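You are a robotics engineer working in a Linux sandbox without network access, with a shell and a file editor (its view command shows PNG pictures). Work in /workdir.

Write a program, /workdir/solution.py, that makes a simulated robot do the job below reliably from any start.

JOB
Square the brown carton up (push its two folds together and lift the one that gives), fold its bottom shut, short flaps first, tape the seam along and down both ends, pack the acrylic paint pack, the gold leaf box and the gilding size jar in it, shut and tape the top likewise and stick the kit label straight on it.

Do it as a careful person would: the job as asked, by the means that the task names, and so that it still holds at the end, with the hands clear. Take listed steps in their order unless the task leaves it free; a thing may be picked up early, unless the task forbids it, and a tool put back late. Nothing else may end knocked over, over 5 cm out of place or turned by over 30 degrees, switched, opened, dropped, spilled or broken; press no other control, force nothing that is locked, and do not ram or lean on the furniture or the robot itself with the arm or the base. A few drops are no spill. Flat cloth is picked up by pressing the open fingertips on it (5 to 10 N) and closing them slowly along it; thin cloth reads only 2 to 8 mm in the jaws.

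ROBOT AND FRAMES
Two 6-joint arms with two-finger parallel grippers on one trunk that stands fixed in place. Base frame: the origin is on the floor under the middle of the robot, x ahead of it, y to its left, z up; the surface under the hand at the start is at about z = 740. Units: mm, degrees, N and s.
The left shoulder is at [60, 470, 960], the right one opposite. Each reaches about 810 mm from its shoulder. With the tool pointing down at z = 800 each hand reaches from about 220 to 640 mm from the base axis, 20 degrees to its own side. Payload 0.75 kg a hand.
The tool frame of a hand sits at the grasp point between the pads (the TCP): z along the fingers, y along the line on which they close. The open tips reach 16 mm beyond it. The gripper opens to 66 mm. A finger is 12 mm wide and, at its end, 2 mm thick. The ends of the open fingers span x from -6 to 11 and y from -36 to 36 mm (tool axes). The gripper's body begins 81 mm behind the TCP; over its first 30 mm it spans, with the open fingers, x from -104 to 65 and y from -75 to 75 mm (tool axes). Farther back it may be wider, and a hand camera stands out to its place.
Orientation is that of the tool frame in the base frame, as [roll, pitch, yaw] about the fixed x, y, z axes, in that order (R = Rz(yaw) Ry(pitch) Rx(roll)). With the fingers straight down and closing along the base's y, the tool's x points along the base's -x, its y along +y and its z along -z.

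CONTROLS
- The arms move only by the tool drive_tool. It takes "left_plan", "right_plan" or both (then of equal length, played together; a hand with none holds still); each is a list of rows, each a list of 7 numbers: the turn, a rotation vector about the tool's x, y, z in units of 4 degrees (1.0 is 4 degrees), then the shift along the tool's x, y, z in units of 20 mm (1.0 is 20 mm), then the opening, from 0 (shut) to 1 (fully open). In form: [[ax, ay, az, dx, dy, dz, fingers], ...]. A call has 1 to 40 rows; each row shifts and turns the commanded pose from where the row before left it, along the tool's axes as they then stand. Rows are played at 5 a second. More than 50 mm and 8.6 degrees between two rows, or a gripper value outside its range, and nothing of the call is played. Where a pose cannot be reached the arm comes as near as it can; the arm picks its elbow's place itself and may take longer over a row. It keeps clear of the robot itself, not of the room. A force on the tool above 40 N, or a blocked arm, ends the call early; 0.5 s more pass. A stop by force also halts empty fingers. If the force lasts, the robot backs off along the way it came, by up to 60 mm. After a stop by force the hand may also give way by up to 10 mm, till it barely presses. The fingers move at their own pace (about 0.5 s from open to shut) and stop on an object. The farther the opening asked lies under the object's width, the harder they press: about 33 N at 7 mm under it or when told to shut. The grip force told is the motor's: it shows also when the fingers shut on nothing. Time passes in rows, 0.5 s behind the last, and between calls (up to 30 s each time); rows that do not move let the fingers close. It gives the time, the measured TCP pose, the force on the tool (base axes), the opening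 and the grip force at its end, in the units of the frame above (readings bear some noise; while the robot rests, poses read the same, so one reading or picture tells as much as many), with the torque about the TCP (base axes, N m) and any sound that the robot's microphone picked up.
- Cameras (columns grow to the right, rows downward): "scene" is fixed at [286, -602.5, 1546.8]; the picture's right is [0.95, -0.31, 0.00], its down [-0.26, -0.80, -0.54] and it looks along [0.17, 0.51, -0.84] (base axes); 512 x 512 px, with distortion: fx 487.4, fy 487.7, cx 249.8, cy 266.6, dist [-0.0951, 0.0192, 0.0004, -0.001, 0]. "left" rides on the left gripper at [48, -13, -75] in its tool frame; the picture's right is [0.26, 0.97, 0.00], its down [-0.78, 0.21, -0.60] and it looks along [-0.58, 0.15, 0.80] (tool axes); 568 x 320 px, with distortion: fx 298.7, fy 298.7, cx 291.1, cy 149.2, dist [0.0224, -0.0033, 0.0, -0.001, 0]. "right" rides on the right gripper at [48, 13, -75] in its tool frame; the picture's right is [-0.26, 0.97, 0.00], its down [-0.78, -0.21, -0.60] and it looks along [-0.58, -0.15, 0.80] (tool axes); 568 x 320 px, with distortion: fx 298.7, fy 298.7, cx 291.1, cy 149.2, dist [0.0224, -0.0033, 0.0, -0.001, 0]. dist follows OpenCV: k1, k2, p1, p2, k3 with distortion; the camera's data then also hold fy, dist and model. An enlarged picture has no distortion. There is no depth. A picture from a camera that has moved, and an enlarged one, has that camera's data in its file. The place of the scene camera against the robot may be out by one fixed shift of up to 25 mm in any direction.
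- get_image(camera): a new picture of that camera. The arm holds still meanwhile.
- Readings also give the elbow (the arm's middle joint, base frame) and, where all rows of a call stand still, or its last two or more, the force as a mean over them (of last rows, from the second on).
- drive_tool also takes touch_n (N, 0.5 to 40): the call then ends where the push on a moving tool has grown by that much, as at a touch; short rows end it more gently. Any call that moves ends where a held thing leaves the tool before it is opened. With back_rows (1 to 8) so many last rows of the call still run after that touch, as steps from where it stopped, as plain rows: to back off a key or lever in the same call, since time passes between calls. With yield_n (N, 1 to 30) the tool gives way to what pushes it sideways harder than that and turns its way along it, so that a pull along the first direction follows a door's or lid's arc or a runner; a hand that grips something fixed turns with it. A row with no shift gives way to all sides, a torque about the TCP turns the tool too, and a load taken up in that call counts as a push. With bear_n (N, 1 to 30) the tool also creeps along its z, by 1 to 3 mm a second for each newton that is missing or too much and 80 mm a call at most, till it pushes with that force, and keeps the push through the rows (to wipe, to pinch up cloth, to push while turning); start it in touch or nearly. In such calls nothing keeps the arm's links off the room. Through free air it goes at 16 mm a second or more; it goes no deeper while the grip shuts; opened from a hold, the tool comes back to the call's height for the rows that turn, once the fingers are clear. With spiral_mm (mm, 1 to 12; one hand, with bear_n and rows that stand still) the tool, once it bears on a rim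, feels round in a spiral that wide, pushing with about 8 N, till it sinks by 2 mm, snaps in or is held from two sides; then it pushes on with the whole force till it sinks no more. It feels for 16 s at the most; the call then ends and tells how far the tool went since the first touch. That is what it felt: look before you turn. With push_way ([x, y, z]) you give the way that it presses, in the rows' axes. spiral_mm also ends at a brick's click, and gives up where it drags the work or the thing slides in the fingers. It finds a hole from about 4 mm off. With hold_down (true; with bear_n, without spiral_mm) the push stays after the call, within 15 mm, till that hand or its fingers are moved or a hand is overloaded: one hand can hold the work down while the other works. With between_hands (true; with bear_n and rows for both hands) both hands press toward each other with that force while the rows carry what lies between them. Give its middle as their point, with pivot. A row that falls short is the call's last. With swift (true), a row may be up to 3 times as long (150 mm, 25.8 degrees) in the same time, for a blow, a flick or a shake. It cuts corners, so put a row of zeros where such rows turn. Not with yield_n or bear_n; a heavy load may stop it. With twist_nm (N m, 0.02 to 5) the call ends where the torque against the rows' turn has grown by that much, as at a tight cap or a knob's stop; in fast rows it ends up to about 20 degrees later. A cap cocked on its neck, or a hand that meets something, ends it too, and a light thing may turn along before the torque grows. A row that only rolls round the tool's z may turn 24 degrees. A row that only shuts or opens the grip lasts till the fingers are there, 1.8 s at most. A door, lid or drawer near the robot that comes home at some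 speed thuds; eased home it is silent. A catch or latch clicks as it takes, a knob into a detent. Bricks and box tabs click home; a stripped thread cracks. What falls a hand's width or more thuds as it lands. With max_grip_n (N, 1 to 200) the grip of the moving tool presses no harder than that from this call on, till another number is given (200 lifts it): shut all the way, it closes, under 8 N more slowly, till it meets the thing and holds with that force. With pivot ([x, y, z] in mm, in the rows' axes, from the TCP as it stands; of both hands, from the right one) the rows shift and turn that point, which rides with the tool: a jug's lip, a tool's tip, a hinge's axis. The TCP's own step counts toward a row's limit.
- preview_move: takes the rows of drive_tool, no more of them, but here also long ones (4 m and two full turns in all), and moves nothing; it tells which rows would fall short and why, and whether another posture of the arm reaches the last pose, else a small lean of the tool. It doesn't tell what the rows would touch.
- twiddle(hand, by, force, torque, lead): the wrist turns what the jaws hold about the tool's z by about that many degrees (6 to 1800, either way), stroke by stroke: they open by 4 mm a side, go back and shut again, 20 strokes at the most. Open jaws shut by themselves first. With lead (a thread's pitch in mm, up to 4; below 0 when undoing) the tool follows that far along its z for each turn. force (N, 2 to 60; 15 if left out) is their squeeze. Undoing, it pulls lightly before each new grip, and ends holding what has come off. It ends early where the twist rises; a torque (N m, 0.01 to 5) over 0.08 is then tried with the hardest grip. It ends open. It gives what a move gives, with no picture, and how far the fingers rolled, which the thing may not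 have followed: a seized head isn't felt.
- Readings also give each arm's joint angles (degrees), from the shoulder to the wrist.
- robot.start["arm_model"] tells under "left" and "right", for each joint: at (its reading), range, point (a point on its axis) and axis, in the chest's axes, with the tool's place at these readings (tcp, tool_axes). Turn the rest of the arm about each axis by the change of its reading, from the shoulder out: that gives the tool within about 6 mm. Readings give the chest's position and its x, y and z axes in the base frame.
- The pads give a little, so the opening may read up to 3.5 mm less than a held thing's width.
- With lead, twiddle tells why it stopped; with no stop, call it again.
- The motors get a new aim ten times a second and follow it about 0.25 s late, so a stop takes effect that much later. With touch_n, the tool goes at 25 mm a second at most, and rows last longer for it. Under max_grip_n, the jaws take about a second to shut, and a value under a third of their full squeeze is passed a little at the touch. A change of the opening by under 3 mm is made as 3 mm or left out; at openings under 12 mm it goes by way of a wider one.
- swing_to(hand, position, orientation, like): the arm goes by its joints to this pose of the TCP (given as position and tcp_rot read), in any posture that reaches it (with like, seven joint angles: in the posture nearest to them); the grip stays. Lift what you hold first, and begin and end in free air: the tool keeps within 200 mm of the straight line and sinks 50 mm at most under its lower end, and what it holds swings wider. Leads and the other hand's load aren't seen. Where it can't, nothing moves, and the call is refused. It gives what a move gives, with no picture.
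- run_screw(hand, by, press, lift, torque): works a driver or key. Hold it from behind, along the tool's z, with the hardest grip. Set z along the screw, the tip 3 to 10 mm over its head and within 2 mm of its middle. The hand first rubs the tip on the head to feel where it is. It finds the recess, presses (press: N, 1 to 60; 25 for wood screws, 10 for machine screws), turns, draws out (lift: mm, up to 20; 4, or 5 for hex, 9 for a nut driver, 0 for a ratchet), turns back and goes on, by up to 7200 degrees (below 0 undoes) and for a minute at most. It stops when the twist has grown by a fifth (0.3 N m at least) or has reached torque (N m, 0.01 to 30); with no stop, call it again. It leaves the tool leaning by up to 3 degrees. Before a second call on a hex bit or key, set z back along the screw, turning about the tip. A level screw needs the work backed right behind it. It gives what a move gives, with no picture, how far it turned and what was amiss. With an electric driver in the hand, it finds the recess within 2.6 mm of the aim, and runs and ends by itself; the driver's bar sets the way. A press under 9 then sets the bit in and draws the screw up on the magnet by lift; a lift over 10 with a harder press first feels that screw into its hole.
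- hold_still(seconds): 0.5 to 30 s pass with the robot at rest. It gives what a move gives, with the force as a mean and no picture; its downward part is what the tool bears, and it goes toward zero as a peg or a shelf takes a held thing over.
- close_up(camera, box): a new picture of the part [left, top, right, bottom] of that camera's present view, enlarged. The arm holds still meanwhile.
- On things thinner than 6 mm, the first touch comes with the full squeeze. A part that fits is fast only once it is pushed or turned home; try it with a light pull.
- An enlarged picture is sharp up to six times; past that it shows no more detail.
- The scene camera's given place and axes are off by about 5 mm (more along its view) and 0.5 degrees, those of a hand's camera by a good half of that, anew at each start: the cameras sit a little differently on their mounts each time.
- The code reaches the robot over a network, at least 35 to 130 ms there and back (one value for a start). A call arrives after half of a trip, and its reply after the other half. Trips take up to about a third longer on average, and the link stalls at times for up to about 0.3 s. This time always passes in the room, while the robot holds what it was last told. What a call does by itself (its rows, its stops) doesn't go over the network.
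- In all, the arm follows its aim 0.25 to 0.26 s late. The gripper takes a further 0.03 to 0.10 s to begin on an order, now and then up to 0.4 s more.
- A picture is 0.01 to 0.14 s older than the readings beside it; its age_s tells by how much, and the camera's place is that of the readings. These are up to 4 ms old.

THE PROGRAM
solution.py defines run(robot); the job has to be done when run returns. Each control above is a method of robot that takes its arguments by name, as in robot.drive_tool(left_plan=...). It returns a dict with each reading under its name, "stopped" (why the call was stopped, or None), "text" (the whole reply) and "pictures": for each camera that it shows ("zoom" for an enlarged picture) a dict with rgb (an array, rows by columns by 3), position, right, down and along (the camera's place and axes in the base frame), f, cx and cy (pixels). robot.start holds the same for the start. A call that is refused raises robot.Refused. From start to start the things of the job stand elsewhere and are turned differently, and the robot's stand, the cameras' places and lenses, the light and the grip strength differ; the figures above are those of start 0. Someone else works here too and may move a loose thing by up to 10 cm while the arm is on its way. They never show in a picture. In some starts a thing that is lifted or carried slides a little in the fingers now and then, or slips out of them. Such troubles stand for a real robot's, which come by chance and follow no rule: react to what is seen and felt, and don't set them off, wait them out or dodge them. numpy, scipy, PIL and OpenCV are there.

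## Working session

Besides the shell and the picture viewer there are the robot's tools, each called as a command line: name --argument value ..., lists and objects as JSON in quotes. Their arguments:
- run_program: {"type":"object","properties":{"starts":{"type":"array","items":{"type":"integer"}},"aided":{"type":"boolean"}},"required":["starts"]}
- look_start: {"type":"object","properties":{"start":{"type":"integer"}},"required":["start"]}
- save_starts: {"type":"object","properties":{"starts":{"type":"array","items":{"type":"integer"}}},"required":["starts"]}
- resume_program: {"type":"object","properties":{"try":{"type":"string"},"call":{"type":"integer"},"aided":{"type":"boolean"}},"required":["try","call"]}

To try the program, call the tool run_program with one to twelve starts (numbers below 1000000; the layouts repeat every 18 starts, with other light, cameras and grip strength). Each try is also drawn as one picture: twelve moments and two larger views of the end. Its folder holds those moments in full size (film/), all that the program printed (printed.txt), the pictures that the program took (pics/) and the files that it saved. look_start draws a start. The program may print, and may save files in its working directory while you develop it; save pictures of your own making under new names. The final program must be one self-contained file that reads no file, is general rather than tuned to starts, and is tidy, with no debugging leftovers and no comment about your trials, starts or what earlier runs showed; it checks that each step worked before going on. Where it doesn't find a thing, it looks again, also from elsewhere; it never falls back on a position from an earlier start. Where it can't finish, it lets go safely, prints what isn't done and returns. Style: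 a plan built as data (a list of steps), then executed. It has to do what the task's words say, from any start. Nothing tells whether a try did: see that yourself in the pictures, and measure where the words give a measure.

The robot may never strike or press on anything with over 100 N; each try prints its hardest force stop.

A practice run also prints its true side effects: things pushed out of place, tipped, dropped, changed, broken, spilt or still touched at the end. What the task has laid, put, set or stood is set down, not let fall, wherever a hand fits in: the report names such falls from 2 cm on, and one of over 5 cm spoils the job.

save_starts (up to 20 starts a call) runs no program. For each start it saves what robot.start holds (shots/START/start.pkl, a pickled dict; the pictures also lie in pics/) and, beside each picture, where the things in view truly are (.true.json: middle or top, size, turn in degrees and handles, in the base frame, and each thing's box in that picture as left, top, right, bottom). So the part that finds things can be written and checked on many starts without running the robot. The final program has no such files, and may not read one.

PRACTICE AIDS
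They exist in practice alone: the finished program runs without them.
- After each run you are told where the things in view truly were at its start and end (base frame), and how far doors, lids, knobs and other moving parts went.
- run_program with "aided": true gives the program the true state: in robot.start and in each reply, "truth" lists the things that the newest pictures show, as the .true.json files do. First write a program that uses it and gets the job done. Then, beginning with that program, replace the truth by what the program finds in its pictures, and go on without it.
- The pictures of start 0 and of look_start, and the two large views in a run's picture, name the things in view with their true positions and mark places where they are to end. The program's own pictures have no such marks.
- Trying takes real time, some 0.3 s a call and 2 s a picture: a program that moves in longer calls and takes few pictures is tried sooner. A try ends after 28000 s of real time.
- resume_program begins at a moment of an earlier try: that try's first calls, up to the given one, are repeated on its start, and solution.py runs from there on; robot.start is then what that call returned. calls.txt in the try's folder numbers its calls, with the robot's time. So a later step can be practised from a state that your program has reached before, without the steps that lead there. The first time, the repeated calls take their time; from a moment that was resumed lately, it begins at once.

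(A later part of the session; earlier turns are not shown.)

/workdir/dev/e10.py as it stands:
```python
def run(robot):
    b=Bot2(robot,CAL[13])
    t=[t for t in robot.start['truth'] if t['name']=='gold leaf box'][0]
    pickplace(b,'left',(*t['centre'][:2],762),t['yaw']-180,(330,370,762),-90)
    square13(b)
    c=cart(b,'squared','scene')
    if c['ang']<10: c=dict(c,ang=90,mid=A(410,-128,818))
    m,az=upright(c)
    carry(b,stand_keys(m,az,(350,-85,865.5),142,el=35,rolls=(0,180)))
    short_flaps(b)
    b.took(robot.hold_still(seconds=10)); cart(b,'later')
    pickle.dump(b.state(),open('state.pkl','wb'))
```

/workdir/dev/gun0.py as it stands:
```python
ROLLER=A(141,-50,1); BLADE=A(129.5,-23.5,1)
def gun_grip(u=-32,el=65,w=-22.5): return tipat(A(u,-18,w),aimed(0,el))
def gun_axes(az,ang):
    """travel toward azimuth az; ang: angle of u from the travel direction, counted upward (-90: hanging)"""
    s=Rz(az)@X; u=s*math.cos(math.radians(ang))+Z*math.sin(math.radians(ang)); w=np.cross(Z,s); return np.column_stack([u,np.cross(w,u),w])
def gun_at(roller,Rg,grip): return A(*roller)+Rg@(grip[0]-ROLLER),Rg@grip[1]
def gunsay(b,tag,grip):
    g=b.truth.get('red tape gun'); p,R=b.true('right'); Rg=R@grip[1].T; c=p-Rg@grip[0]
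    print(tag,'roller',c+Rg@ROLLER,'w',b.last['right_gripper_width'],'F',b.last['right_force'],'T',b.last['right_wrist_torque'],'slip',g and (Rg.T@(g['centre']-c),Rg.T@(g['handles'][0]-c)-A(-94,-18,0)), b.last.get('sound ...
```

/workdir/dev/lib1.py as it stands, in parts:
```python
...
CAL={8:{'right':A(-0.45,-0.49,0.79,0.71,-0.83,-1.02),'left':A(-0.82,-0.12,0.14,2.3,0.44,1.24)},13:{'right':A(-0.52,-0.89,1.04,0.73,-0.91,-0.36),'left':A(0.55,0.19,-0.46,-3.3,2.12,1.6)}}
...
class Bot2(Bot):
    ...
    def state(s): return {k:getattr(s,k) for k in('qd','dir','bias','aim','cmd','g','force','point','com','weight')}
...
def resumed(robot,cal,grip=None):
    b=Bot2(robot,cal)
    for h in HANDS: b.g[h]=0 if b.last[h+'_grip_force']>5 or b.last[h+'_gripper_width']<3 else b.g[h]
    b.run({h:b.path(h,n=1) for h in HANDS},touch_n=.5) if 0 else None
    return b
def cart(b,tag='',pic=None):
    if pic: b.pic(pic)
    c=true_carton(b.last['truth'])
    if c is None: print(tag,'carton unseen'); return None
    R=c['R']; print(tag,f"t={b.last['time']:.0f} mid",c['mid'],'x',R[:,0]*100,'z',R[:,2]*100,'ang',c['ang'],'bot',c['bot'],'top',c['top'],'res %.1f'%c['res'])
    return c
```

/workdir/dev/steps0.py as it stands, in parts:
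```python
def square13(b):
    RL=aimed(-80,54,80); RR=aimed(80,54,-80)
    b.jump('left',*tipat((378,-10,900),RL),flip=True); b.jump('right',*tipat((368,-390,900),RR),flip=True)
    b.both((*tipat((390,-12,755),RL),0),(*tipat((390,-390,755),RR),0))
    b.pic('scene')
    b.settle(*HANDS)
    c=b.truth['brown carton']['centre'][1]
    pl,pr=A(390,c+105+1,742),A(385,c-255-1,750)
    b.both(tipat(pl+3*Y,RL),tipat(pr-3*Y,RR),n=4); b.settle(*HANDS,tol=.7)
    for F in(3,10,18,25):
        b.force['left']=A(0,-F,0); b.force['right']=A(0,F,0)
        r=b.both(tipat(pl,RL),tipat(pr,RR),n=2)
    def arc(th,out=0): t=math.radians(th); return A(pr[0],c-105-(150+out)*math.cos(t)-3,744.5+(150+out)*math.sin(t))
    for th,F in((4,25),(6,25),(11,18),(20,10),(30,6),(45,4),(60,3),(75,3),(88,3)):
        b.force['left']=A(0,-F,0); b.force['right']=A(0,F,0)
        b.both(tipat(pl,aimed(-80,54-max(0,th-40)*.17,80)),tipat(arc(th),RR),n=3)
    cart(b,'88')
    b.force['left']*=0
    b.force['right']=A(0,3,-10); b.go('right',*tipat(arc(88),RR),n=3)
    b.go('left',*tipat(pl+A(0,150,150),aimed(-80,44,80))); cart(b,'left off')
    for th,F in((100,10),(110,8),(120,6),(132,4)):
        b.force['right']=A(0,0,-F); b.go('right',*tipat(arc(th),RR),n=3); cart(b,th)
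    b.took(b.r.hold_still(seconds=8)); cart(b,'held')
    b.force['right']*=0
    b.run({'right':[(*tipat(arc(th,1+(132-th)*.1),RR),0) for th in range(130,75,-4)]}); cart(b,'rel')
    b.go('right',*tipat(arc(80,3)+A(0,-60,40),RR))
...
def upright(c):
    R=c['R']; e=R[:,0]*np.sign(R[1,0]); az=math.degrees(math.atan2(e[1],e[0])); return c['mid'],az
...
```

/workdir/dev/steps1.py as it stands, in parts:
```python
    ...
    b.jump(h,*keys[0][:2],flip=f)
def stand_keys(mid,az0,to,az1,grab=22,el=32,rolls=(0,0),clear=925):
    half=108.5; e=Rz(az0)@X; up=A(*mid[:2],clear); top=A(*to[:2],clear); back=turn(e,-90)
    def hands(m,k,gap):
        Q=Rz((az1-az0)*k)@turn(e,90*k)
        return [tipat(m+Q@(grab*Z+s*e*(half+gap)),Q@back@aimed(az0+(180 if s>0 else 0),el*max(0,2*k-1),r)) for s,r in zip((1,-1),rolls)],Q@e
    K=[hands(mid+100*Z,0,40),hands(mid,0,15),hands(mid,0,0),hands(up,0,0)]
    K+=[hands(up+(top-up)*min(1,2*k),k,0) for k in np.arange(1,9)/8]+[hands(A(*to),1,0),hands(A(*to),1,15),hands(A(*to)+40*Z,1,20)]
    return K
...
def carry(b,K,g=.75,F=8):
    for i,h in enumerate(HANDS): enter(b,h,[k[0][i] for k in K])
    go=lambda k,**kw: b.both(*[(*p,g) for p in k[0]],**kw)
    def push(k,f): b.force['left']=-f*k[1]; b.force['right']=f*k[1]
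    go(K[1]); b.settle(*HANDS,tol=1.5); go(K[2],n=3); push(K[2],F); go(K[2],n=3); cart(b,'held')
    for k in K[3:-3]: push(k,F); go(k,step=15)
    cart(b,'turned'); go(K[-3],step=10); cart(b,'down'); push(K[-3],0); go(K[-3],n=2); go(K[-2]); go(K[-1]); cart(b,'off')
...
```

run_program --starts '[13]' --aided true

```text
start 13: the program crashed; ended at 110 s after 69 calls; force stops 1, the hardest at 49 N; side effects: kit carton front bottom is still touched; picture: runs/030_start13/film.png
truly, at the start (base frame, mm): brown carton middle [410.0, -125.0, 742.0], turned -90.0 degrees; acrylic paint pack middle [320.0, 199.0, 754.0], turned 149.0 degrees; brown carton inside top [365.0, -125.0, 818.0], turned -90.0 degrees; gold leaf box middle [301.0, 39.0, 756.0], turned 50.0 degrees; gilding size jar middle [423.0, 211.0, 760.0], turned 166.0 degrees; kit label middle [505.0, 90.0, 815.0], turned -90.0 degrees; brown carton left bottom flap middle [325.0, -95.0, 748.0], turned to 0.0 degrees (shut 90.0, open 0.0); brown carton front bottom flap middle [321.0, -125.0, 742.0], turned to 0.0 degrees (shut 90.0, open 0.0); brown carton left wall middle [410.0, -95.0, 748.0], turned to 2.0 degrees (shut 90.0, open 0.0); brown carton back bottom flap middle [321.0, -275.0, 751.0], turned to 0.0 degrees (shut 90.0, open 0.0); brown carton back wall middle [410.0, -275.0, 751.0], turned to 178.0 degrees (shut 90.0, open 0.0); brown carton right bottom flap middle [325.0, -305.0, 744.0], turned to -0.0 degrees (shut 90.0, open 0.0); brown carton left top flap middle [495.0, -95.0, 748.0], turned to 0.0 degrees (shut 90.0, open 0.0); label feeder middle [531.0, 90.0, 777.0], turned -90.0 degrees; brown carton front top flap middle [499.0, -125.0, 742.0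], turned to 0.0 degrees (shut 90.0, open 0.0); brown carton right wall middle [410.0, -305.0, 744.0], turned to 2.0 degrees (shut 90.0, open 0.0)
truly, at the end (base frame, mm): brown carton middle [278.0, -371.0, 817.0], turned -29.0 degrees; acrylic paint pack middle [320.0, 199.0, 754.0], turned 149.0 degrees; brown carton inside top [284.0, -360.0, 905.0], turned -29.0 degrees; gold leaf box middle [334.0, 365.0, 756.0], turned 89.0 degrees; gilding size jar middle [423.0, 211.0, 760.0], turned 166.0 degrees; kit label middle [505.0, 90.0, 815.0], turned -90.0 degrees; brown carton back top flap middle [369.0, -233.0, 883.0], turned to -0.9 degrees (shut 90.0, open 0.0); brown carton back wall middle [335.0, -295.0, 937.0], turned to 95.2 degrees (shut 90.0, open 0.0); brown carton right top flap middle [432.0, -326.0, 824.0], turned to -0.0 degrees (shut 90.0, open 0.0); brown carton left wall middle [213.0, -281.0, 877.0], turned to 84.8 degrees (shut 90.0, open 0.0); brown carton left top flap middle [246.0, -223.0, 825.0], turned to 1.3 degrees (shut 90.0, open 0.0); brown carton right wall middle [400.0, -385.0, 877.0], turned to 84.8 degrees (shut 90.0, open 0.0); brown carton left bottom flap middle [180.0, -339.0, 930.0], turned to -0.7 degrees (shut 90.0, open 0.0); brown carton back bottom flap middle [301.0, -355.0, 992.0], turned to -0.8 degrees (shut 90.0, open 0.0); brown carton front top flap middle [312.0, -309.0, 763.0], turned to 2.5 degrees (shut 90.0, open 0.0); label feeder middle [531.0, 90.0, 777.0], turned -90.0 degrees
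truly, parts that move: brown carton left bottom flap turns from 90 (shut) to 0 (open) degrees: 0 at the start, -0.7 to 0 on the way, -0.7 at the end; brown carton front bottom flap turns from 90 (shut) to 0 (open) degrees: 0 at the start, 0 to 1.5 on the way, 1.2 at the end; brown carton left wall turns from 90 (shut) to 0 (open) degrees: 2 at the start, 2 to 135 on the way, 84.8 at the end; brown carton back bottom flap turns from 90 (shut) to 0 (open) degrees: 0 at the start, -0.8 to 0 on the way, -0.8 at the end; brown carton back wall turns from 90 (shut) to 0 (open) degrees: 178 at the start, 45 to 178 on the way, 95.2 at the end; brown carton right bottom flap turns from 90 (shut) to 0 (open) degrees: -0 at the start, -0 to 0.9 on the way, 0.9 at the end; brown carton left top flap turns from 90 (shut) to 0 (open) degrees: 0 at the start, 0 to 9.5 on the way, 1.3 at the end; brown carton front top flap turns from 90 (shut) to 0 (open) degrees: 0 at the start, 0 to 2.5 on the way, 2.5 at the end
12.4 -88.1 807. ] x [   0.5 -100.     0.2] z [-100.    -0.5    0. ] ang 122.5 bot [ 0. nan  0.  0.] top [ 1.3 -0.   0.   0. ] res 1.2
132 t=64 mid [411.7 -84.3 801.1] x [  -0.2 -100.    -2.2] z [-100.     0.3   -2. ] ang 135.0 bot [1.1 nan 0.  0. ] top [ 1.3 -0.  -4.9  9. ] res 0.7
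held t=72 mid [414.  -83.  801.9] x [  -0.8 -100.    -2.3] z [-100.     0.9   -2.9] ang 135.0 bot [1.5 nan 0.  0. ] top [ 1.3 -0.  -5.3  9.5] res 1.1
rel t=76 mid [ 412.1 -129.   818.7] x [ -3.5 -99.9  -0.2] z [-99.9   3.5  -0.1] ang 91.7 bot [1.3 nan 0.  0. ] top [ 1.2 -0.  -1.   1.2] res 1.1
squared t=77 mid [ 412.  -129.   818.7] x [ -3.6 -99.9  -0.2] z [-99.9   3.6   0. ] ang 91.7 bot [1.3 nan 0.  0. ] top [ nan -0.  -1.   1.2] res 1.1
margin left 15 True
margin right 10 False
STOP stopped in row 5 (left hand): the force on the tool passed its limit at 49 N (the readings are from after the stop); the commanded pose is now the measured one
held t=89 mid [ 414.  -134.7  819. ] x [  -1.8 -100.    -0. ] z [-100.     1.8    0.1] ang 89.6 bot [nan -0.  0.  0.] top [ nan -0.  -1.   1.2] res 1.1
turned t=101 mid [320.6 -98.6 866.6] x [99.9 -5.3 -0. ] z [  0.   -0.2 100. ] ang 64.7 bot [ 1.2  0.9  0.  -0. ] top [ nan -0.1 -1.   1. ] res 0.8
down t=103 mid [ 320.4 -101.4  866.4] x [99.9 -4.2 -0. ] z [  0.    0.2 100. ] ang 65.2 bot [ 1.2  0.9  0.  -0. ] top [ nan -0.1 -1.   1. ] res 0.7
off t=106 mid [ 318.9 -103.3  866.3] x [100.  -3.  -0.] z [  0.    0.1 100. ] ang 66.3 bot [ 1.2  0.9  0.  -0. ] top [ 1.2 -0.1 -1.   1. ] res 0.7
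stood t=106 mid [ 318.9 -103.3  866.3] x [100.  -3.  -0.] z [  0.    0.1 100. ] ang 66.3 bot [ 1.2  0.9  0.  -0. ] top [ 1.2 -0.1 -1.   1. ] res 0.7
margin left 6 False
margin right -999 False
None
Traceback (most recent call last):
  File "solution.py", line 457, in run
    short_flaps(b)
    ~~~~~~~~~~~^^^
  File "solution.py", line 437, in short_flaps
    for i,h in enumerate(HANDS): p,R,_=H(0,45)[i]; enter(b,h,[(p+60*Z,R)]+[H(t)[i][:2] for t in(0,45,90,140)])
                                                   ~~~~~^^^^^^^^^^^^^^^^^^^^^^^^^^^^^^^^^^^^^^^^^^^^^^^^^^^^^^
  File "solution.py", line 412, in enter
    if m<0: print(Q); raise RuntimeError('no posture')
                      ^^^^^^^^^^^^^^^^^^^^^^^^^^^^^^^^
RuntimeError: no posture
```

```bash
cd /workdir; sed -i 's/142,el=35,rolls=(0,180))/142,el=35,rolls=(180,180))/' dev/e10.py
sed -i 's/m+Q@(grab\*Z+s\*e\*(half+gap))/m+Q@(grab*Z+25*np.cross(Z,e)+s*e*(half+gap))/' dev/steps1.py
sed -i 's/^def square13(b):/def square13(b,over=132):/' dev/steps0.py
dev/mk.sh lib0.py vis0.py lib1.py gun0.py steps0.py steps1.py e10.py; python dev/dry.py 13 2>&1| grep -E '!!|rror|calls|margin'; tail -32 runs/030_start13/calls.txt | tr '\n' ';'; grep -n "cross(Z,e)" dev/steps1.py
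```

```text
margin left 18 True
margin right 12 False
margin left 5 False
margin right 38 False
calls 102
38 53.8 s drive_tool;39 55.1 s drive_tool;40 56.3 s drive_tool;41 58.7 s drive_tool;42 60.0 s drive_tool;43 61.2 s drive_tool;44 62.4 s drive_tool;45 63.7 s drive_tool;46 72.3 s hold_still;47 75.8 s drive_tool;48 77.0 s drive_tool;49 77.2 s get_image;50 78.9 s swing_to;51 84.3 s swing_to;52 86.2 s drive_tool;53 87.5 s drive_tool;54 88.7 s drive_tool;55 91.0 s drive_tool;56 92.2 s drive_tool;57 93.5 s drive_tool;58 94.7 s drive_tool;59 96.0 s drive_tool;60 97.2 s drive_tool;61 98.7 s drive_tool;62 99.9 s drive_tool;63 101.2 s drive_tool;64 103.0 s drive_tool;65 104.1 s drive_tool;66 105.0 s drive_tool;67 106.0 s drive_tool;68 106.1 s get_image;69 109.6 s swing_to;30:        return [tipat(m+Q@(grab*Z+25*np.cross(Z,e)+s*e*(half+gap)),Q@back@aimed(az0+(180 if s>0 else 0),el*max(0,2*k-1),r)) for s,r in zip((1,-1),rolls)],Q@e
```

run_program --starts '[13]' --aided true

```text
start 13: the program crashed; ended at 112 s after 75 calls; force stops 0; side effects: none; picture: runs/031_start13/film.png
truly, at the start (base frame, mm): brown carton middle [410.0, -125.0, 742.0], turned -90.0 degrees; acrylic paint pack middle [320.0, 199.0, 754.0], turned 149.0 degrees; brown carton inside top [365.0, -125.0, 818.0], turned -90.0 degrees; gold leaf box middle [301.0, 39.0, 756.0], turned 50.0 degrees; gilding size jar middle [423.0, 211.0, 760.0], turned 166.0 degrees; kit label middle [505.0, 90.0, 815.0], turned -90.0 degrees; brown carton left bottom flap middle [325.0, -95.0, 748.0], turned to 0.0 degrees (shut 90.0, open 0.0); brown carton front bottom flap middle [321.0, -125.0, 742.0], turned to 0.0 degrees (shut 90.0, open 0.0); brown carton left wall middle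 [410.0, -95.0, 748.0], turned to 2.0 degrees (shut 90.0, open 0.0); brown carton back bottom flap middle [321.0, -275.0, 751.0], turned to 0.0 degrees (shut 90.0, open 0.0); brown carton back wall middle [410.0, -275.0, 751.0], turned to 178.0 degrees (shut 90.0, open 0.0); brown carton right bottom flap middle [325.0, -305.0, 744.0], turned to -0.0 degrees (shut 90.0, open 0.0); brown carton left top flap middle [495.0, -95.0, 748.0], turned to 0.0 degrees (shut 90.0, open 0.0); label feeder middle [531.0, 90.0, 777.0], turned -90.0 degrees; brown carton front top flap middle [499.0, -125.0, 742.0], turned to 0.0 degrees (shut 90.0, open 0.0); brown carton right wall middle [410.0, -305.0, 744.0], turned to 2.0 degrees (shut 90.0, open 0.0)
truly, at the end (base frame, mm): brown carton middle [302.0, -168.0, 866.0], turned 9.0 degrees; acrylic paint pack middle [320.0, 199.0, 754.0], turned 149.0 degrees; gold leaf box middle [333.0, 363.0, 756.0], turned 89.0 degrees; gilding size jar middle [423.0, 211.0, 760.0], turned 166.0 degrees; kit label middle [505.0, 90.0, 815.0], turned -90.0 degrees; brown carton right bottom flap middle [424.0, -78.0, 951.0], turned to 1.4 degrees (shut 90.0, open 0.0); brown carton back bottom flap middle [338.0, -19.0, 955.0], turned to 0.0 degrees (shut 90.0, open 0.0); brown carton right wall middle [425.0, -78.0, 866.0], turned to 66.9 degrees (shut 90.0, open 0.0); brown carton back wall middle [338.0, -19.0, 866.0], turned to 113.1 degrees (shut 90.0, open 0.0); brown carton left bottom flap middle [214.0, -109.0, 951.0], turned to 0.0 degrees (shut 90.0, open 0.0); brown carton left wall middle [214.0, -109.0, 866.0], turned to 66.9 degrees (shut 90.0, open 0.0); brown carton front bottom flap middle [301.0, -167.0, 955.0], turned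 to 1.1 degrees (shut 90.0, open 0.0); brown carton right top flap middle [425.0, -78.0, 782.0], turned to -0.0 degrees (shut 90.0, open 0.0); brown carton left top flap middle [214.0, -109.0, 782.0], turned to 0.3 degrees (shut 90.0, open 0.0); brown carton front top flap middle [301.0, -167.0, 778.0], turned to 1.3 degrees (shut 90.0, open 0.0); label feeder middle [531.0, 90.0, 777.0], turned -90.0 degrees
truly, parts that move: brown carton left bottom flap turns from 90 (shut) to 0 (open) degrees: 0 at the start, 0 to 0 on the way, 0 at the end; brown carton front bottom flap turns from 90 (shut) to 0 (open) degrees: 0 at the start, 0 to 1.6 on the way, 1.1 at the end; brown carton left wall turns from 90 (shut) to 0 (open) degrees: 2 at the start, 2 to 135 on the way, 66.9 at the end; brown carton back bottom flap turns from 90 (shut) to 0 (open) degrees: 0 at the start, 0 to 0 on the way, 0 at the end; brown carton back wall turns from 90 (shut) to 0 (open) degrees: 178 at the start, 45 to 178 on the way, 113.1 at the end; brown carton right bottom flap turns from 90 (shut) to 0 (open) degrees: -0 at the start, -0 to 1.7 on the way, 1.4 at the end; brown carton left top flap turns from 90 (shut) to 0 (open) degrees: 0 at the start, 0 to 10 on the way, 0.3 at the end; brown carton front top flap turns from 90 (shut) to 0 (open) degrees: 0 at the start, 0 to 1.5 on the way, 1.3 at the end
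 [ 1.3 -0.   0.   0. ] res 1.0
110 t=65 mid [ 408.7 -101.2  813. ] x [   2.4 -100.     0.2] z [-100.    -2.4   -0. ] ang 112.3 bot [ 0. nan  0.  0.] top [ 1.3 -0.   0.   0. ] res 1.1
120 t=66 mid [408.6 -89.5 807.1] x [   2.4 -100.     0.2] z [-100.    -2.4    0.1] ang 122.4 bot [ 0. nan  0.  0.] top [ 1.3 -0.   0.   0. ] res 0.7
132 t=68 mid [408.  -84.8 800.6] x [   1.2 -100.    -1.7] z [-100.    -1.2   -2.5] ang 135.0 bot [1.3 nan 0.  0. ] top [ 1.3 -0.  -5.3  9.5] res 1.0
held t=76 mid [409.7 -83.4 801.1] x [   0.8 -100.    -1.7] z [-100.    -0.7   -3. ] ang 135.0 bot [1.6 nan 0.  0. ] top [ 1.3 -0.  -5.7 10. ] res 0.8
rel t=80 mid [ 407.7 -130.2  818.7] x [  -2.1 -100.    -0.1] z [-100.     2.1   -0.1] ang 91.7 bot [1.3 nan 0.  0. ] top [ 1.2 -0.  -1.   1.3] res 0.7
squared t=81 mid [ 407.7 -130.2  818.7] x [  -2.1 -100.    -0.1] z [-100.     2.1   -0. ] ang 91.7 bot [1.3 nan 0.  0. ] top [ nan -0.  -1.   1.3] res 0.7
margin left 18 True
margin right 12 False
held t=95 mid [ 409.9 -132.1  818.9] x [  -2.7 -100.    -0. ] z [-100.     2.7    0.3] ang 89.8 bot [ 1.3 -0.   0.   0. ] top [ nan -0.  -1.   1.3] res 1.1
turned t=107 mid [320.9 -81.8 880.8] x [ 99.2 -12.4   0.1] z [ -3.6 -27.9  96. ] ang 63.2 bot [1.1 1.7 0.  0. ] top [ nan -0.  -1.   1.3] res 1.0
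down t=109 mid [321.1 -90.5 866.3] x [98.7 16.2 -0.1] z [  0.1  -0.1 100. ] ang 64.2 bot [1.1 1.4 0.  0. ] top [ nan -0.  -0.8  0.3] res 0.7
off t=112 mid [319.6 -93.4 866.4] x [98.8 15.2  0. ] z [  0.  -0. 100.] ang 66.9 bot [1.1 1.4 0.  0. ] top [ nan -0.  -0.8  0.3] res 0.7
stood t=112 mid [319.6 -93.4 866.4] x [98.8 15.2  0. ] z [  0.  -0. 100.] ang 66.9 bot [1.1 1.4 0.  0. ] top [ nan -0.  -0.8  0.3] res 0.7
margin left -999 False
None
Traceback (most recent call last):
  File "solution.py", line 457, in run
    short_flaps(b)
    ~~~~~~~~~~~^^^
  File "solution.py", line 437, in short_flaps
    for i,h in enumerate(HANDS): p,R,_=H(0,45)[i]; enter(b,h,[(p+60*Z,R)]+[H(t)[i][:2] for t in(0,45,90,140)])
                                                   ~~~~~^^^^^^^^^^^^^^^^^^^^^^^^^^^^^^^^^^^^^^^^^^^^^^^^^^^^^^
  File "solution.py", line 412, in enter
    if m<0: print(Q); raise RuntimeError('no posture')
                      ^^^^^^^^^^^^^^^^^^^^^^^^^^^^^^^^
RuntimeError: no posture
```

```bash
cd /workdir; grep -n -E "get_image|swing" runs/031_start13/calls.txt | tr '\n' ';'
sed -i "s/    for k in K\[3:-3\]: push(k,F); go(k,step=15)/    for k in K[3:-3]: push(k,F); go(k,step=15); cart(b,'k'); b.say('  ')/" dev/steps1.py
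cat > dev/e11.py <<'E'
def run(robot):
    b=resumed(robot,CAL[13])
    c=cart(b,'squared','scene')
    m,az=upright(c)
    carry(b,stand_keys(m,az,(350,-85,865.5),142,el=35,rolls=(180,180)))
E
dev/mk.sh lib0.py vis0.py lib1.py gun0.py steps0.py steps1.py e11.py
```

```text
1:1 2.4 s swing_to;19:19 29.4 s swing_to;20:20 33.2 s swing_to;22:22 35.2 s get_image;54:54 81.2 s get_image;55:55 83.6 s swing_to;56:56 89.0 s swing_to;75:75 112.0 s get_image;
```

resume_program --try "runs/031_start13" --call 54 --aided true

```text
start 13: the program ran to its end; ended at 112 s after 20 calls; force stops 0; side effects: none; picture: runs/032_start13/film.png
truly, at the start (base frame, mm): brown carton middle [410.0, -125.0, 742.0], turned -90.0 degrees; acrylic paint pack middle [320.0, 199.0, 754.0], turned 149.0 degrees; brown carton inside top [365.0, -125.0, 818.0], turned -90.0 degrees; gold leaf box middle [301.0, 39.0, 756.0], turned 50.0 degrees; gilding size jar middle [423.0, 211.0, 760.0], turned 166.0 degrees; kit label middle [505.0, 90.0, 815.0], turned -90.0 degrees; brown carton left bottom flap middle [325.0, -95.0, 748.0], turned to 0.0 degrees (shut 90.0, open 0.0); brown carton front bottom flap middle [321.0, -125.0, 742.0], turned to 0.0 degrees (shut 90.0, open 0.0); brown carton left wall middle [410.0, -95.0, 748.0], turned to 2.0 degrees (shut 90.0, open 0.0); brown carton back bottom flap middle [321.0, -275.0, 751.0], turned to 0.0 degrees (shut 90.0, open 0.0); brown carton back wall middle [410.0, -275.0, 751.0], turned to 178.0 degrees (shut 90.0, open 0.0); brown carton right bottom flap middle [325.0, -305.0, 744.0], turned to -0.0 degrees (shut 90.0, open 0.0); brown carton left top flap middle [495.0, -95.0, 748.0], turned to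 0.0 degrees (shut 90.0, open 0.0); label feeder middle [531.0, 90.0, 777.0], turned -90.0 degrees; brown carton front top flap middle [499.0, -125.0, 742.0], turned to 0.0 degrees (shut 90.0, open 0.0); brown carton right wall middle [410.0, -305.0, 744.0], turned to 2.0 degrees (shut 90.0, open 0.0)
truly, at the end (base frame, mm): brown carton middle [301.0, -168.0, 866.0], turned 9.0 degrees; acrylic paint pack middle [320.0, 199.0, 754.0], turned 149.0 degrees; gold leaf box middle [333.0, 363.0, 756.0], turned 89.0 degrees; gilding size jar middle [423.0, 211.0, 760.0], turned 166.0 degrees; kit label middle [505.0, 90.0, 815.0], turned -90.0 degrees; brown carton right bottom flap middle [424.0, -78.0, 951.0], turned to 1.4 degrees (shut 90.0, open 0.0); brown carton back bottom flap middle [337.0, -19.0, 955.0], turned to 0.0 degrees (shut 90.0, open 0.0); brown carton right wall middle [425.0, -78.0, 866.0], turned to 67.1 degrees (shut 90.0, open 0.0); brown carton back wall middle [337.0, -19.0, 866.0], turned to 112.9 degrees (shut 90.0, open 0.0); brown carton left bottom flap middle [214.0, -109.0, 951.0], turned to 0.1 degrees (shut 90.0, open 0.0); brown carton left wall middle [214.0, -109.0, 866.0], turned to 67.1 degrees (shut 90.0, open 0.0); brown carton front bottom flap middle [301.0, -168.0, 955.0], turned to 1.0 degrees (shut 90.0, open 0.0); brown carton right top flap middle [425.0, -79.0, 782.0], turned to -0.0 degrees (shut 90.0, open 0.0); brown carton left top flap middle [213.0, -109.0, 782.0], turned to -0.4 degrees (shut 90.0, open 0.0); brown carton front top flap middle [301.0, -168.0, 778.0], turned to 1.3 degrees (shut 90.0, open 0.0); label feeder middle [531.0, 90.0, 777.0], turned -90.0 degrees
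truly, parts that move: brown carton left bottom flap turns from 90 (shut) to 0 (open) degrees: 0 at the start, 0 to 0.1 on the way, 0.1 at the end; brown carton front bottom flap turns from 90 (shut) to 0 (open) degrees: 0 at the start, 0 to 1.6 on the way, 1 at the end; brown carton left wall turns from 90 (shut) to 0 (open) degrees: 2 at the start, 2 to 135 on the way, 67.1 at the end; brown carton back bottom flap turns from 90 (shut) to 0 (open) degrees: 0 at the start, 0 to 0 on the way, 0 at the end; brown carton back wall turns from 90 (shut) to 0 (open) degrees: 178 at the start, 45 to 178 on the way, 112.9 at the end; brown carton right bottom flap turns from 90 (shut) to 0 (open) degrees: -0 at the start, -0 to 1.8 on the way, 1.4 at the end; brown carton left top flap turns from 90 (shut) to 0 (open) degrees: 0 at the start, -0.4 to 1.3 on the way, -0.4 at the end; brown carton front top flap turns from 90 (shut) to 0 (open) degrees: 0 at the start, 0 to 1.5 on the way, 1.3 at the end
 top [ nan -0.  -1.   1.3] res 1.0
   l t=99 tip [345.2  -1.4 952. ] err [ 3.3  3.1 -2.8] F [ 5.2  3.4 -6.8] w 49.7
   r t=99 tip [ 390.4 -219.5  954.8] err [ 3.2 -2.8 -0.1] F [ -5.3 -10.3   2.7] w 49.1
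k t=100 mid [367.4 -98.1 923.8] x [ 33.5 -94.2   0.9] z [-78.1 -27.3  56.3] ang 88.4 bot [ 1.3 -0.   0.   0. ] top [ nan -0.  -1.   1.3] res 0.9
   l t=100 tip [323.5   5.8 953.9] err [ 1.9  2.  -3.2] F [ 3.   2.2 -6.8] w 49.7
   r t=100 tip [ 395.  -205.2  956.5] err [ 3.7 -3.4 -0.7] F [-4.1 -9.2  2.2] w 49.1
k t=102 mid [353.4 -86.4 924.7] x [ 44.3 -89.7   0.2] z [-63.1 -31.   71.1] ang 88.5 bot [ 1.3 -0.   0.   0. ] top [ nan -0.  -1.   1.3] res 0.9
   l t=102 tip [303.   14.3 955.7] err [ 1.3  2.1 -2.4] F [ 1.2  0.8 -6.1] w 49.7
   r t=102 tip [ 398.6 -187.1  958.2] err [ 3.8 -3.2 -0.1] F [-4.  -9.4  2.8] w 49.1
k t=103 mid [352.8 -85.8 923.9] x [ 55.3 -83.3   1. ] z [-46.5 -29.9  83.3] ang 87.4 bot [ 1.3 -0.   0.   0. ] top [ nan -0.  -1.   1.3] res 0.9
   l t=103 tip [294.8  12.  953.9] err [-1.4  2.7 -4. ] F [-5.2  9.2 -7.8] w 49.7
   r t=103 tip [ 416.  -178.   958.2] err [ 4.6 -3.5  0.1] F [-2.9 -9.7  2.5] w 49.1
k t=104 mid [353.7 -86.  922.9] x [ 64.1 -76.8  -0.4] z [-29.2 -24.8  92.4] ang 87.7 bot [ 1.3 -0.   0.   0. ] top [ nan -0.  -1.   1.3] res 0.9
   l t=104 tip [288.9   9.  952.9] err [-1.6  2.6 -3.5] F [-5.8  8.8 -6.4] w 49.7
   r t=104 tip [ 432.1 -168.7  955.5] err [ 5.6 -5.9 -1.1] F [-3.5 -9.3  1.2] w 49.1
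k t=106 mid [321.6 -74.6 881.9] x [ 98.9 -14.7  -0. ] z [ -4.7 -32.   94.6] ang 62.8 bot [1.  1.5 0.  0.1] top [ nan -0.  -1.   1.3] res 1.0
   l t=106 tip [294.1   7.6 955.8] err [9.3 4.3 1.9] F [ 0.6  1.7 -3.8] w 49.7
   r t=106 tip [ 424.1 -133.1  954.7] err [-14.3  16.7   0.8] F [-10.3  -6.2   0.7] w 49.1
k t=107 mid [320.6 -76.6 882.7] x [ 99.3 -11.9   0.2] z [ -4.4 -35.6  93.4] ang 62.7 bot [1.  1.8 0.  0.1] top [ nan -0.  -1.   1.3] res 0.8
   l t=107 tip [288.    3.3 953.2] err [9.7 4.  3. ] F [-0.6  2.9 -4.7] w 49.7
   r t=107 tip [ 433.7 -118.   951.8] err [-14.9  16.9   1.6] F [-14.5  -7.3  -1.3] w 49.1
turned t=107 mid [320.6 -76.6 882.7] x [ 99.3 -11.9   0.2] z [ -4.4 -35.6  93.4] ang 62.7 bot [1.  1.8 0.  0.1] top [ nan -0.  -1.   1.3] res 0.8
down t=109 mid [322.4 -90.2 866.4] x [98.9 14.9 -0.1] z [  0.1  -0.1 100. ] ang 63.8 bot [1.  1.4 0.  0.1] top [ nan -0.  -0.9 -0.4] res 0.8
off t=112 mid [319.2 -93.7 866.4] x [98.9 15.1 -0. ] z [  0.    0.1 100. ] ang 67.1 bot [1.  1.4 0.  0.1] top [ nan -0.  -0.9 -0.4] res 0.7
```

```bash
cd /workdir; cat $(ls -d runs/* | tail -1)/printed.txt | cut -c1-125
```

```text
squared t=81 mid [ 407.6 -130.1  818.8] x [  -2.3 -100.    -0.1] z [-100.     2.3   -0.1] ang 91.7 bot [nan -0.  0.  0.] top 
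margin left 18 True
margin right 12 False
held t=94 mid [ 409.9 -131.4  818.7] x [  -1.9 -100.    -0.2] z [-100.     1.9    0.2] ang 89.8 bot [ 1.3 -0.   0.   0. ] top
k t=97 mid [ 410.3 -130.8  923.6] x [ -2.9 -99.9   2.2] z [-100.     2.9    0.7] ang 88.2 bot [ 1.3 -0.   0.   0. ] top [ nan
   l t=97 tip [389.7 -17.2 944.4] err [ 4.4  3.9 -2.6] F [ 8.   3.  -6.5] w 49.7
   r t=97 tip [ 382.1 -239.9  946.9] err [ 1.7 -1.9 -0.2] F [ 6.3 -8.7 -6.1] w 49.1
k t=98 mid [ 396.2 -120.   923.6] x [  9.6 -99.5   1.1] z [-97.4  -9.1  20.5] ang 88.8 bot [ 1.3 -0.   0.   0. ] top [ nan -0
   l t=98 tip [367.6  -9.2 949.4] err [ 4.5  3.5 -1.9] F [ 6.9  2.6 -7.6] w 49.7
   r t=98 tip [ 385.9 -231.2  950.1] err [ 2.5 -2.4 -1.4] F [-4.9 -8.8  2.5] w 49.1
k t=99 mid [ 382.1 -109.1  924.2] x [ 21.7 -97.6   1.4] z [-89.8 -19.4  39.4] ang 88.6 bot [ 1.3 -0.   0.   0. ] top [ nan -0
   l t=99 tip [345.2  -1.4 952. ] err [ 3.3  3.1 -2.8] F [ 5.2  3.4 -6.8] w 49.7
   r t=99 tip [ 390.4 -219.5  954.8] err [ 3.2 -2.8 -0.1] F [ -5.3 -10.3   2.7] w 49.1
k t=100 mid [367.4 -98.1 923.8] x [ 33.5 -94.2   0.9] z [-78.1 -27.3  56.3] ang 88.4 bot [ 1.3 -0.   0.   0. ] top [ nan -0. 
   l t=100 tip [323.5   5.8 953.9] err [ 1.9  2.  -3.2] F [ 3.   2.2 -6.8] w 49.7
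   r t=100 tip [ 395.  -205.2  956.5] err [ 3.7 -3.4 -0.7] F [-4.1 -9.2  2.2] w 49.1
k t=102 mid [353.4 -86.4 924.7] x [ 44.3 -89.7   0.2] z [-63.1 -31.   71.1] ang 88.5 bot [ 1.3 -0.   0.   0. ] top [ nan -0. 
   l t=102 tip [303.   14.3 955.7] err [ 1.3  2.1 -2.4] F [ 1.2  0.8 -6.1] w 49.7
   r t=102 tip [ 398.6 -187.1  958.2] err [ 3.8 -3.2 -0.1] F [-4.  -9.4  2.8] w 49.1
k t=103 mid [352.8 -85.8 923.9] x [ 55.3 -83.3   1. ] z [-46.5 -29.9  83.3] ang 87.4 bot [ 1.3 -0.   0.   0. ] top [ nan -0. 
   l t=103 tip [294.8  12.  953.9] err [-1.4  2.7 -4. ] F [-5.2  9.2 -7.8] w 49.7
   r t=103 tip [ 416.  -178.   958.2] err [ 4.6 -3.5  0.1] F [-2.9 -9.7  2.5] w 49.1
k t=104 mid [353.7 -86.  922.9] x [ 64.1 -76.8  -0.4] z [-29.2 -24.8  92.4] ang 87.7 bot [ 1.3 -0.   0.   0. ] top [ nan -0. 
   l t=104 tip [288.9   9.  952.9] err [-1.6  2.6 -3.5] F [-5.8  8.8 -6.4] w 49.7
   r t=104 tip [ 432.1 -168.7  955.5] err [ 5.6 -5.9 -1.1] F [-3.5 -9.3  1.2] w 49.1
k t=106 mid [321.6 -74.6 881.9] x [ 98.9 -14.7  -0. ] z [ -4.7 -32.   94.6] ang 62.8 bot [1.  1.5 0.  0.1] top [ nan -0.  -1.
   l t=106 tip [294.1   7.6 955.8] err [9.3 4.3 1.9] F [ 0.6  1.7 -3.8] w 49.7
   r t=106 tip [ 424.1 -133.1  954.7] err [-14.3  16.7   0.8] F [-10.3  -6.2   0.7] w 49.1
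k t=107 mid [320.6 -76.6 882.7] x [ 99.3 -11.9   0.2] z [ -4.4 -35.6  93.4] ang 62.7 bot [1.  1.8 0.  0.1] top [ nan -0.  -1.
   l t=107 tip [288.    3.3 953.2] err [9.7 4.  3. ] F [-0.6  2.9 -4.7] w 49.7
   r t=107 tip [ 433.7 -118.   951.8] err [-14.9  16.9   1.6] F [-14.5  -7.3  -1.3] w 49.1
turned t=107 mid [320.6 -76.6 882.7] x [ 99.3 -11.9   0.2] z [ -4.4 -35.6  93.4] ang 62.7 bot [1.  1.8 0.  0.1] top [ nan -0.
down t=109 mid [322.4 -90.2 866.4] x [98.9 14.9 -0.1] z [  0.1  -0.1 100. ] ang 63.8 bot [1.  1.4 0.  0.1] top [ nan -0.  -0.
off t=112 mid [319.2 -93.7 866.4] x [98.9 15.1 -0. ] z [  0.    0.1 100. ] ang 67.1 bot [1.  1.4 0.  0.1] top [ nan -0.  -0.9
```

```bash
cd /workdir; sed -i "s/; cart(b,'k'); b.say('  ')/; c=true_carton(b.last['truth']); print(c['mid'],c['ang'],b.true('left')[0]-b.aim['left'][0],b.true('right')[0]-b.aim['right'][0],b.q('right'),b.last['time'])/" dev/steps1.py
cat > dev/e11.py <<'E'
def run(robot):
    b=resumed(robot,CAL[13])
    c=cart(b,'squared','scene')
    m,az=upright(c)
    carry(b,stand_keys(m,az,(350,-85,865.5),142,el=35,rolls=(180,180)),F=15)
    pickle.dump(b.state(),open('state.pkl','wb'))
E
dev/mk.sh lib0.py vis0.py lib1.py gun0.py steps0.py steps1.py e11.py
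```

```text
(no output)
```

resume_program --try "runs/031_start13" --call 54 --aided true

```text
start 13: the program ran to its end; ended at 111 s after 20 calls; force stops 0; side effects: none; picture: runs/033_start13/film.png
truly, at the start (base frame, mm): brown carton middle [410.0, -125.0, 742.0], turned -90.0 degrees; acrylic paint pack middle [320.0, 199.0, 754.0], turned 149.0 degrees; brown carton inside top [365.0, -125.0, 818.0], turned -90.0 degrees; gold leaf box middle [301.0, 39.0, 756.0], turned 50.0 degrees; gilding size jar middle [423.0, 211.0, 760.0], turned 166.0 degrees; kit label middle [505.0, 90.0, 815.0], turned -90.0 degrees; brown carton left bottom flap middle [325.0, -95.0, 748.0], turned to 0.0 degrees (shut 90.0, open 0.0); brown carton front bottom flap middle [321.0, -125.0, 742.0], turned to 0.0 degrees (shut 90.0, open 0.0); brown carton left wall middle [410.0, -95.0, 748.0], turned to 2.0 degrees (shut 90.0, open 0.0); brown carton back bottom flap middle [321.0, -275.0, 751.0], turned to 0.0 degrees (shut 90.0, open 0.0); brown carton back wall middle [410.0, -275.0, 751.0], turned to 178.0 degrees (shut 90.0, open 0.0); brown carton right bottom flap middle [325.0, -305.0, 744.0], turned to -0.0 degrees (shut 90.0, open 0.0); brown carton left top flap middle [495.0, -95.0, 748.0], turned to 0.0 degrees (shut 90.0, open 0.0); label feeder middle [531.0, 90.0, 777.0], turned -90.0 degrees; brown carton front top flap middle [499.0, -125.0, 742.0], turned to 0.0 degrees (shut 90.0, open 0.0); brown carton right wall middle [410.0, -305.0, 744.0], turned to 2.0 degrees (shut 90.0, open 0.0)
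truly, at the end (base frame, mm): brown carton middle [294.0, -183.0, 866.0], turned -8.0 degrees; acrylic paint pack middle [320.0, 199.0, 754.0], turned 149.0 degrees; gold leaf box middle [333.0, 363.0, 756.0], turned 89.0 degrees; gilding size jar middle [423.0, 211.0, 760.0], turned 166.0 degrees; kit label middle [505.0, 90.0, 815.0], turned -90.0 degrees; brown carton back bottom flap middle [301.0, -30.0, 955.0], turned to 1.4 degrees (shut 90.0, open 0.0); brown carton right bottom flap middle [402.0, -121.0, 951.0], turned to 1.2 degrees (shut 90.0, open 0.0); brown carton back wall middle [301.0, -30.0, 866.0], turned to 84.4 degrees (shut 90.0, open 0.0); brown carton right wall middle [403.0, -121.0, 866.0], turned to 95.6 degrees (shut 90.0, open 0.0); brown carton left bottom flap middle [191.0, -91.0, 951.0], turned to -1.3 degrees (shut 90.0, open 0.0); brown carton left wall middle [192.0, -91.0, 866.0], turned to 95.6 degrees (shut 90.0, open 0.0); brown carton right top flap middle [403.0, -121.0, 782.0], turned to 0.0 degrees (shut 90.0, open 0.0); brown carton back top flap middle [301.0, -30.0, 778.0], turned to 0.4 degrees (shut 90.0, open 0.0); brown carton front bottom flap middle [294.0, -182.0, 955.0], turned to 1.0 degrees (shut 90.0, open 0.0); brown carton left top flap middle [193.0, -91.0, 782.0], turned to 1.2 degrees (shut 90.0, open 0.0); brown carton front top flap middle [294.0, -183.0, 778.0], turned to 0.6 degrees (shut 90.0, open 0.0)
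truly, parts that move: brown carton left bottom flap turns from 90 (shut) to 0 (open) degrees: 0 at the start, -3 to 0 on the way, -1.3 at the end; brown carton front bottom flap turns from 90 (shut) to 0 (open) degrees: 0 at the start, 0 to 1.3 on the way, 1 at the end; brown carton left wall turns from 90 (shut) to 0 (open) degrees: 2 at the start, 2 to 102 on the way, 95.6 at the end; brown carton back bottom flap turns from 90 (shut) to 0 (open) degrees: 0 at the start, 0 to 5.3 on the way, 1.4 at the end; brown carton back wall turns from 90 (shut) to 0 (open) degrees: 178 at the start, 78 to 178 on the way, 84.4 at the end; brown carton right bottom flap turns from 90 (shut) to 0 (open) degrees: -0 at the start, -0 to 1.3 on the way, 1.2 at the end; brown carton left top flap turns from 90 (shut) to 0 (open) degrees: 0 at the start, 0 to 1.3 on the way, 1.2 at the end; brown carton front top flap turns from 90 (shut) to 0 (open) degrees: 0 at the start, 0 to 6.8 on the way, 0.6 at the end
squared t=81 mid [ 407.6 -130.1  818.8] x [  -2.3 -100.    -0.1] z [-100.     2.3   -0.1] ang 91.7 bot [nan -0.  0.  0.] top [ nan -0.  -1.   1.3] res 0.7
margin left 18 True
margin right 12 False
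held t=94 mid [ 397.7 -132.1  818.6] x [-13.5 -99.1  -0.1] z [-99.1  13.5  -0.1] ang 89.8 bot [ 1.3 -0.   0.   0. ] top [ 1.2 -0.  -1.   1.3] res 1.4
[ 397.3 -132.3  923.2] 87.8 [ 2.8  3.9 -3.8] [ 4.2 -3.4 -0. ] [  2.9  24.8 127.   93.4  89.2 -61.7] 96.2
[ 382.6 -124.5  927.4] 88.6 [-0.6  1.4 -0.8] [ 5.5 -4.8 -0.7] [  4.   26.9 120.8  89.1  91.4 -46.2] 97.5
[ 369.1 -114.6  929.7] 87.7 [-2.6  0.2 -2. ] [ 6.2 -4.9 -0.4] [  6.1  29.6 113.6  85.3  94.2 -30.5] 98.8
[ 356.4 -104.1  932.2] 87.5 [-3.5 -0.5 -0.9] [ 6.4 -4.4 -1.3] [  8.7  33.  106.1  82.6  96.9 -15.5] 100.1
[344.  -93.7 934.9] 87.4 [-4.5 -1.8  0.3] [ 6.2 -4.4 -1.3] [11.7 36.7 98.1 80.4 99.8 -0.4] 101.3
[348.2 -91.3 934.6] 87.2 [-1.5  2.7 -4.3] [ 5.4 -3.8  0.2] [12.9 37.  90.5 75.5 97.6 17. ] 102.6
[351.6 -91.  934.6] 88.3 [-1.3  3.4 -4.6] [ 5.7 -6.3 -0.2] [14.9 38.7 80.  67.4 96.9 34.3] 103.8
[297.4 -94.5 882. ] 84.5 [15.4  6.1  3.4] [-28.3  31.    0.9] [ 24.   43.6  64.7  58.7 101.4  51.8] 105.1
[296.8 -97.7 878.2] 85.8 [16.9  6.4  3. ] [-31.1  32.6   1.5] [ 28.5  53.6  40.5  50.3 111.8  69.1] 106.4
turned t=106 mid [296.8 -97.7 878.2] x [ 97.5 -20.7   8. ] z [-9.5 -6.6 99.3] ang 85.8 bot [ 1.   0.   1.4 -0. ] top [ nan -0.  -0.9  1.3] res 1.2
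down t=108 mid [ 300.  -110.4  866.1] x [ 97.3 -23.    0. ] z [ -0.1  -0.  100. ] ang 89.6 bot [ 1.   1.3  5.3 -3. ] top [ 6.7 -0.  -5.1  1.3] res 0.9
off t=111 mid [ 297.5 -106.1  866.4] x [ 99.  -14.2   0. ] z [ -0.    0.1 100. ] ang 95.6 bot [ 1.   1.2  1.4 -1.3] top [nan 0.  0.4 1.2] res 0.7
```

```bash
cd /workdir; sed -i "s/for k in np.arange(1,9)\/8\]/for k in KS]/; s/^def stand_keys/KS=np.r_[np.arange(1,7)\/8,np.arange(25,33)\/32]\ndef stand_keys/" dev/steps1.py
sed -i "s/print(c\['mid'\],c\['ang'\],b.true('left')/b.pic('scene'); print(c['mid'],c['ang'],c['R'][:,0]*100,c['top'],c['bot'],b.last['left_force'],b.last['right_force'],b.true('left')/; s/,b.q('right'),b.last\['time'\])/)/" dev/steps1.py
dev/mk.sh lib0.py vis0.py lib1.py gun0.py steps0.py steps1.py e11.py
```

```text
(no output)
```

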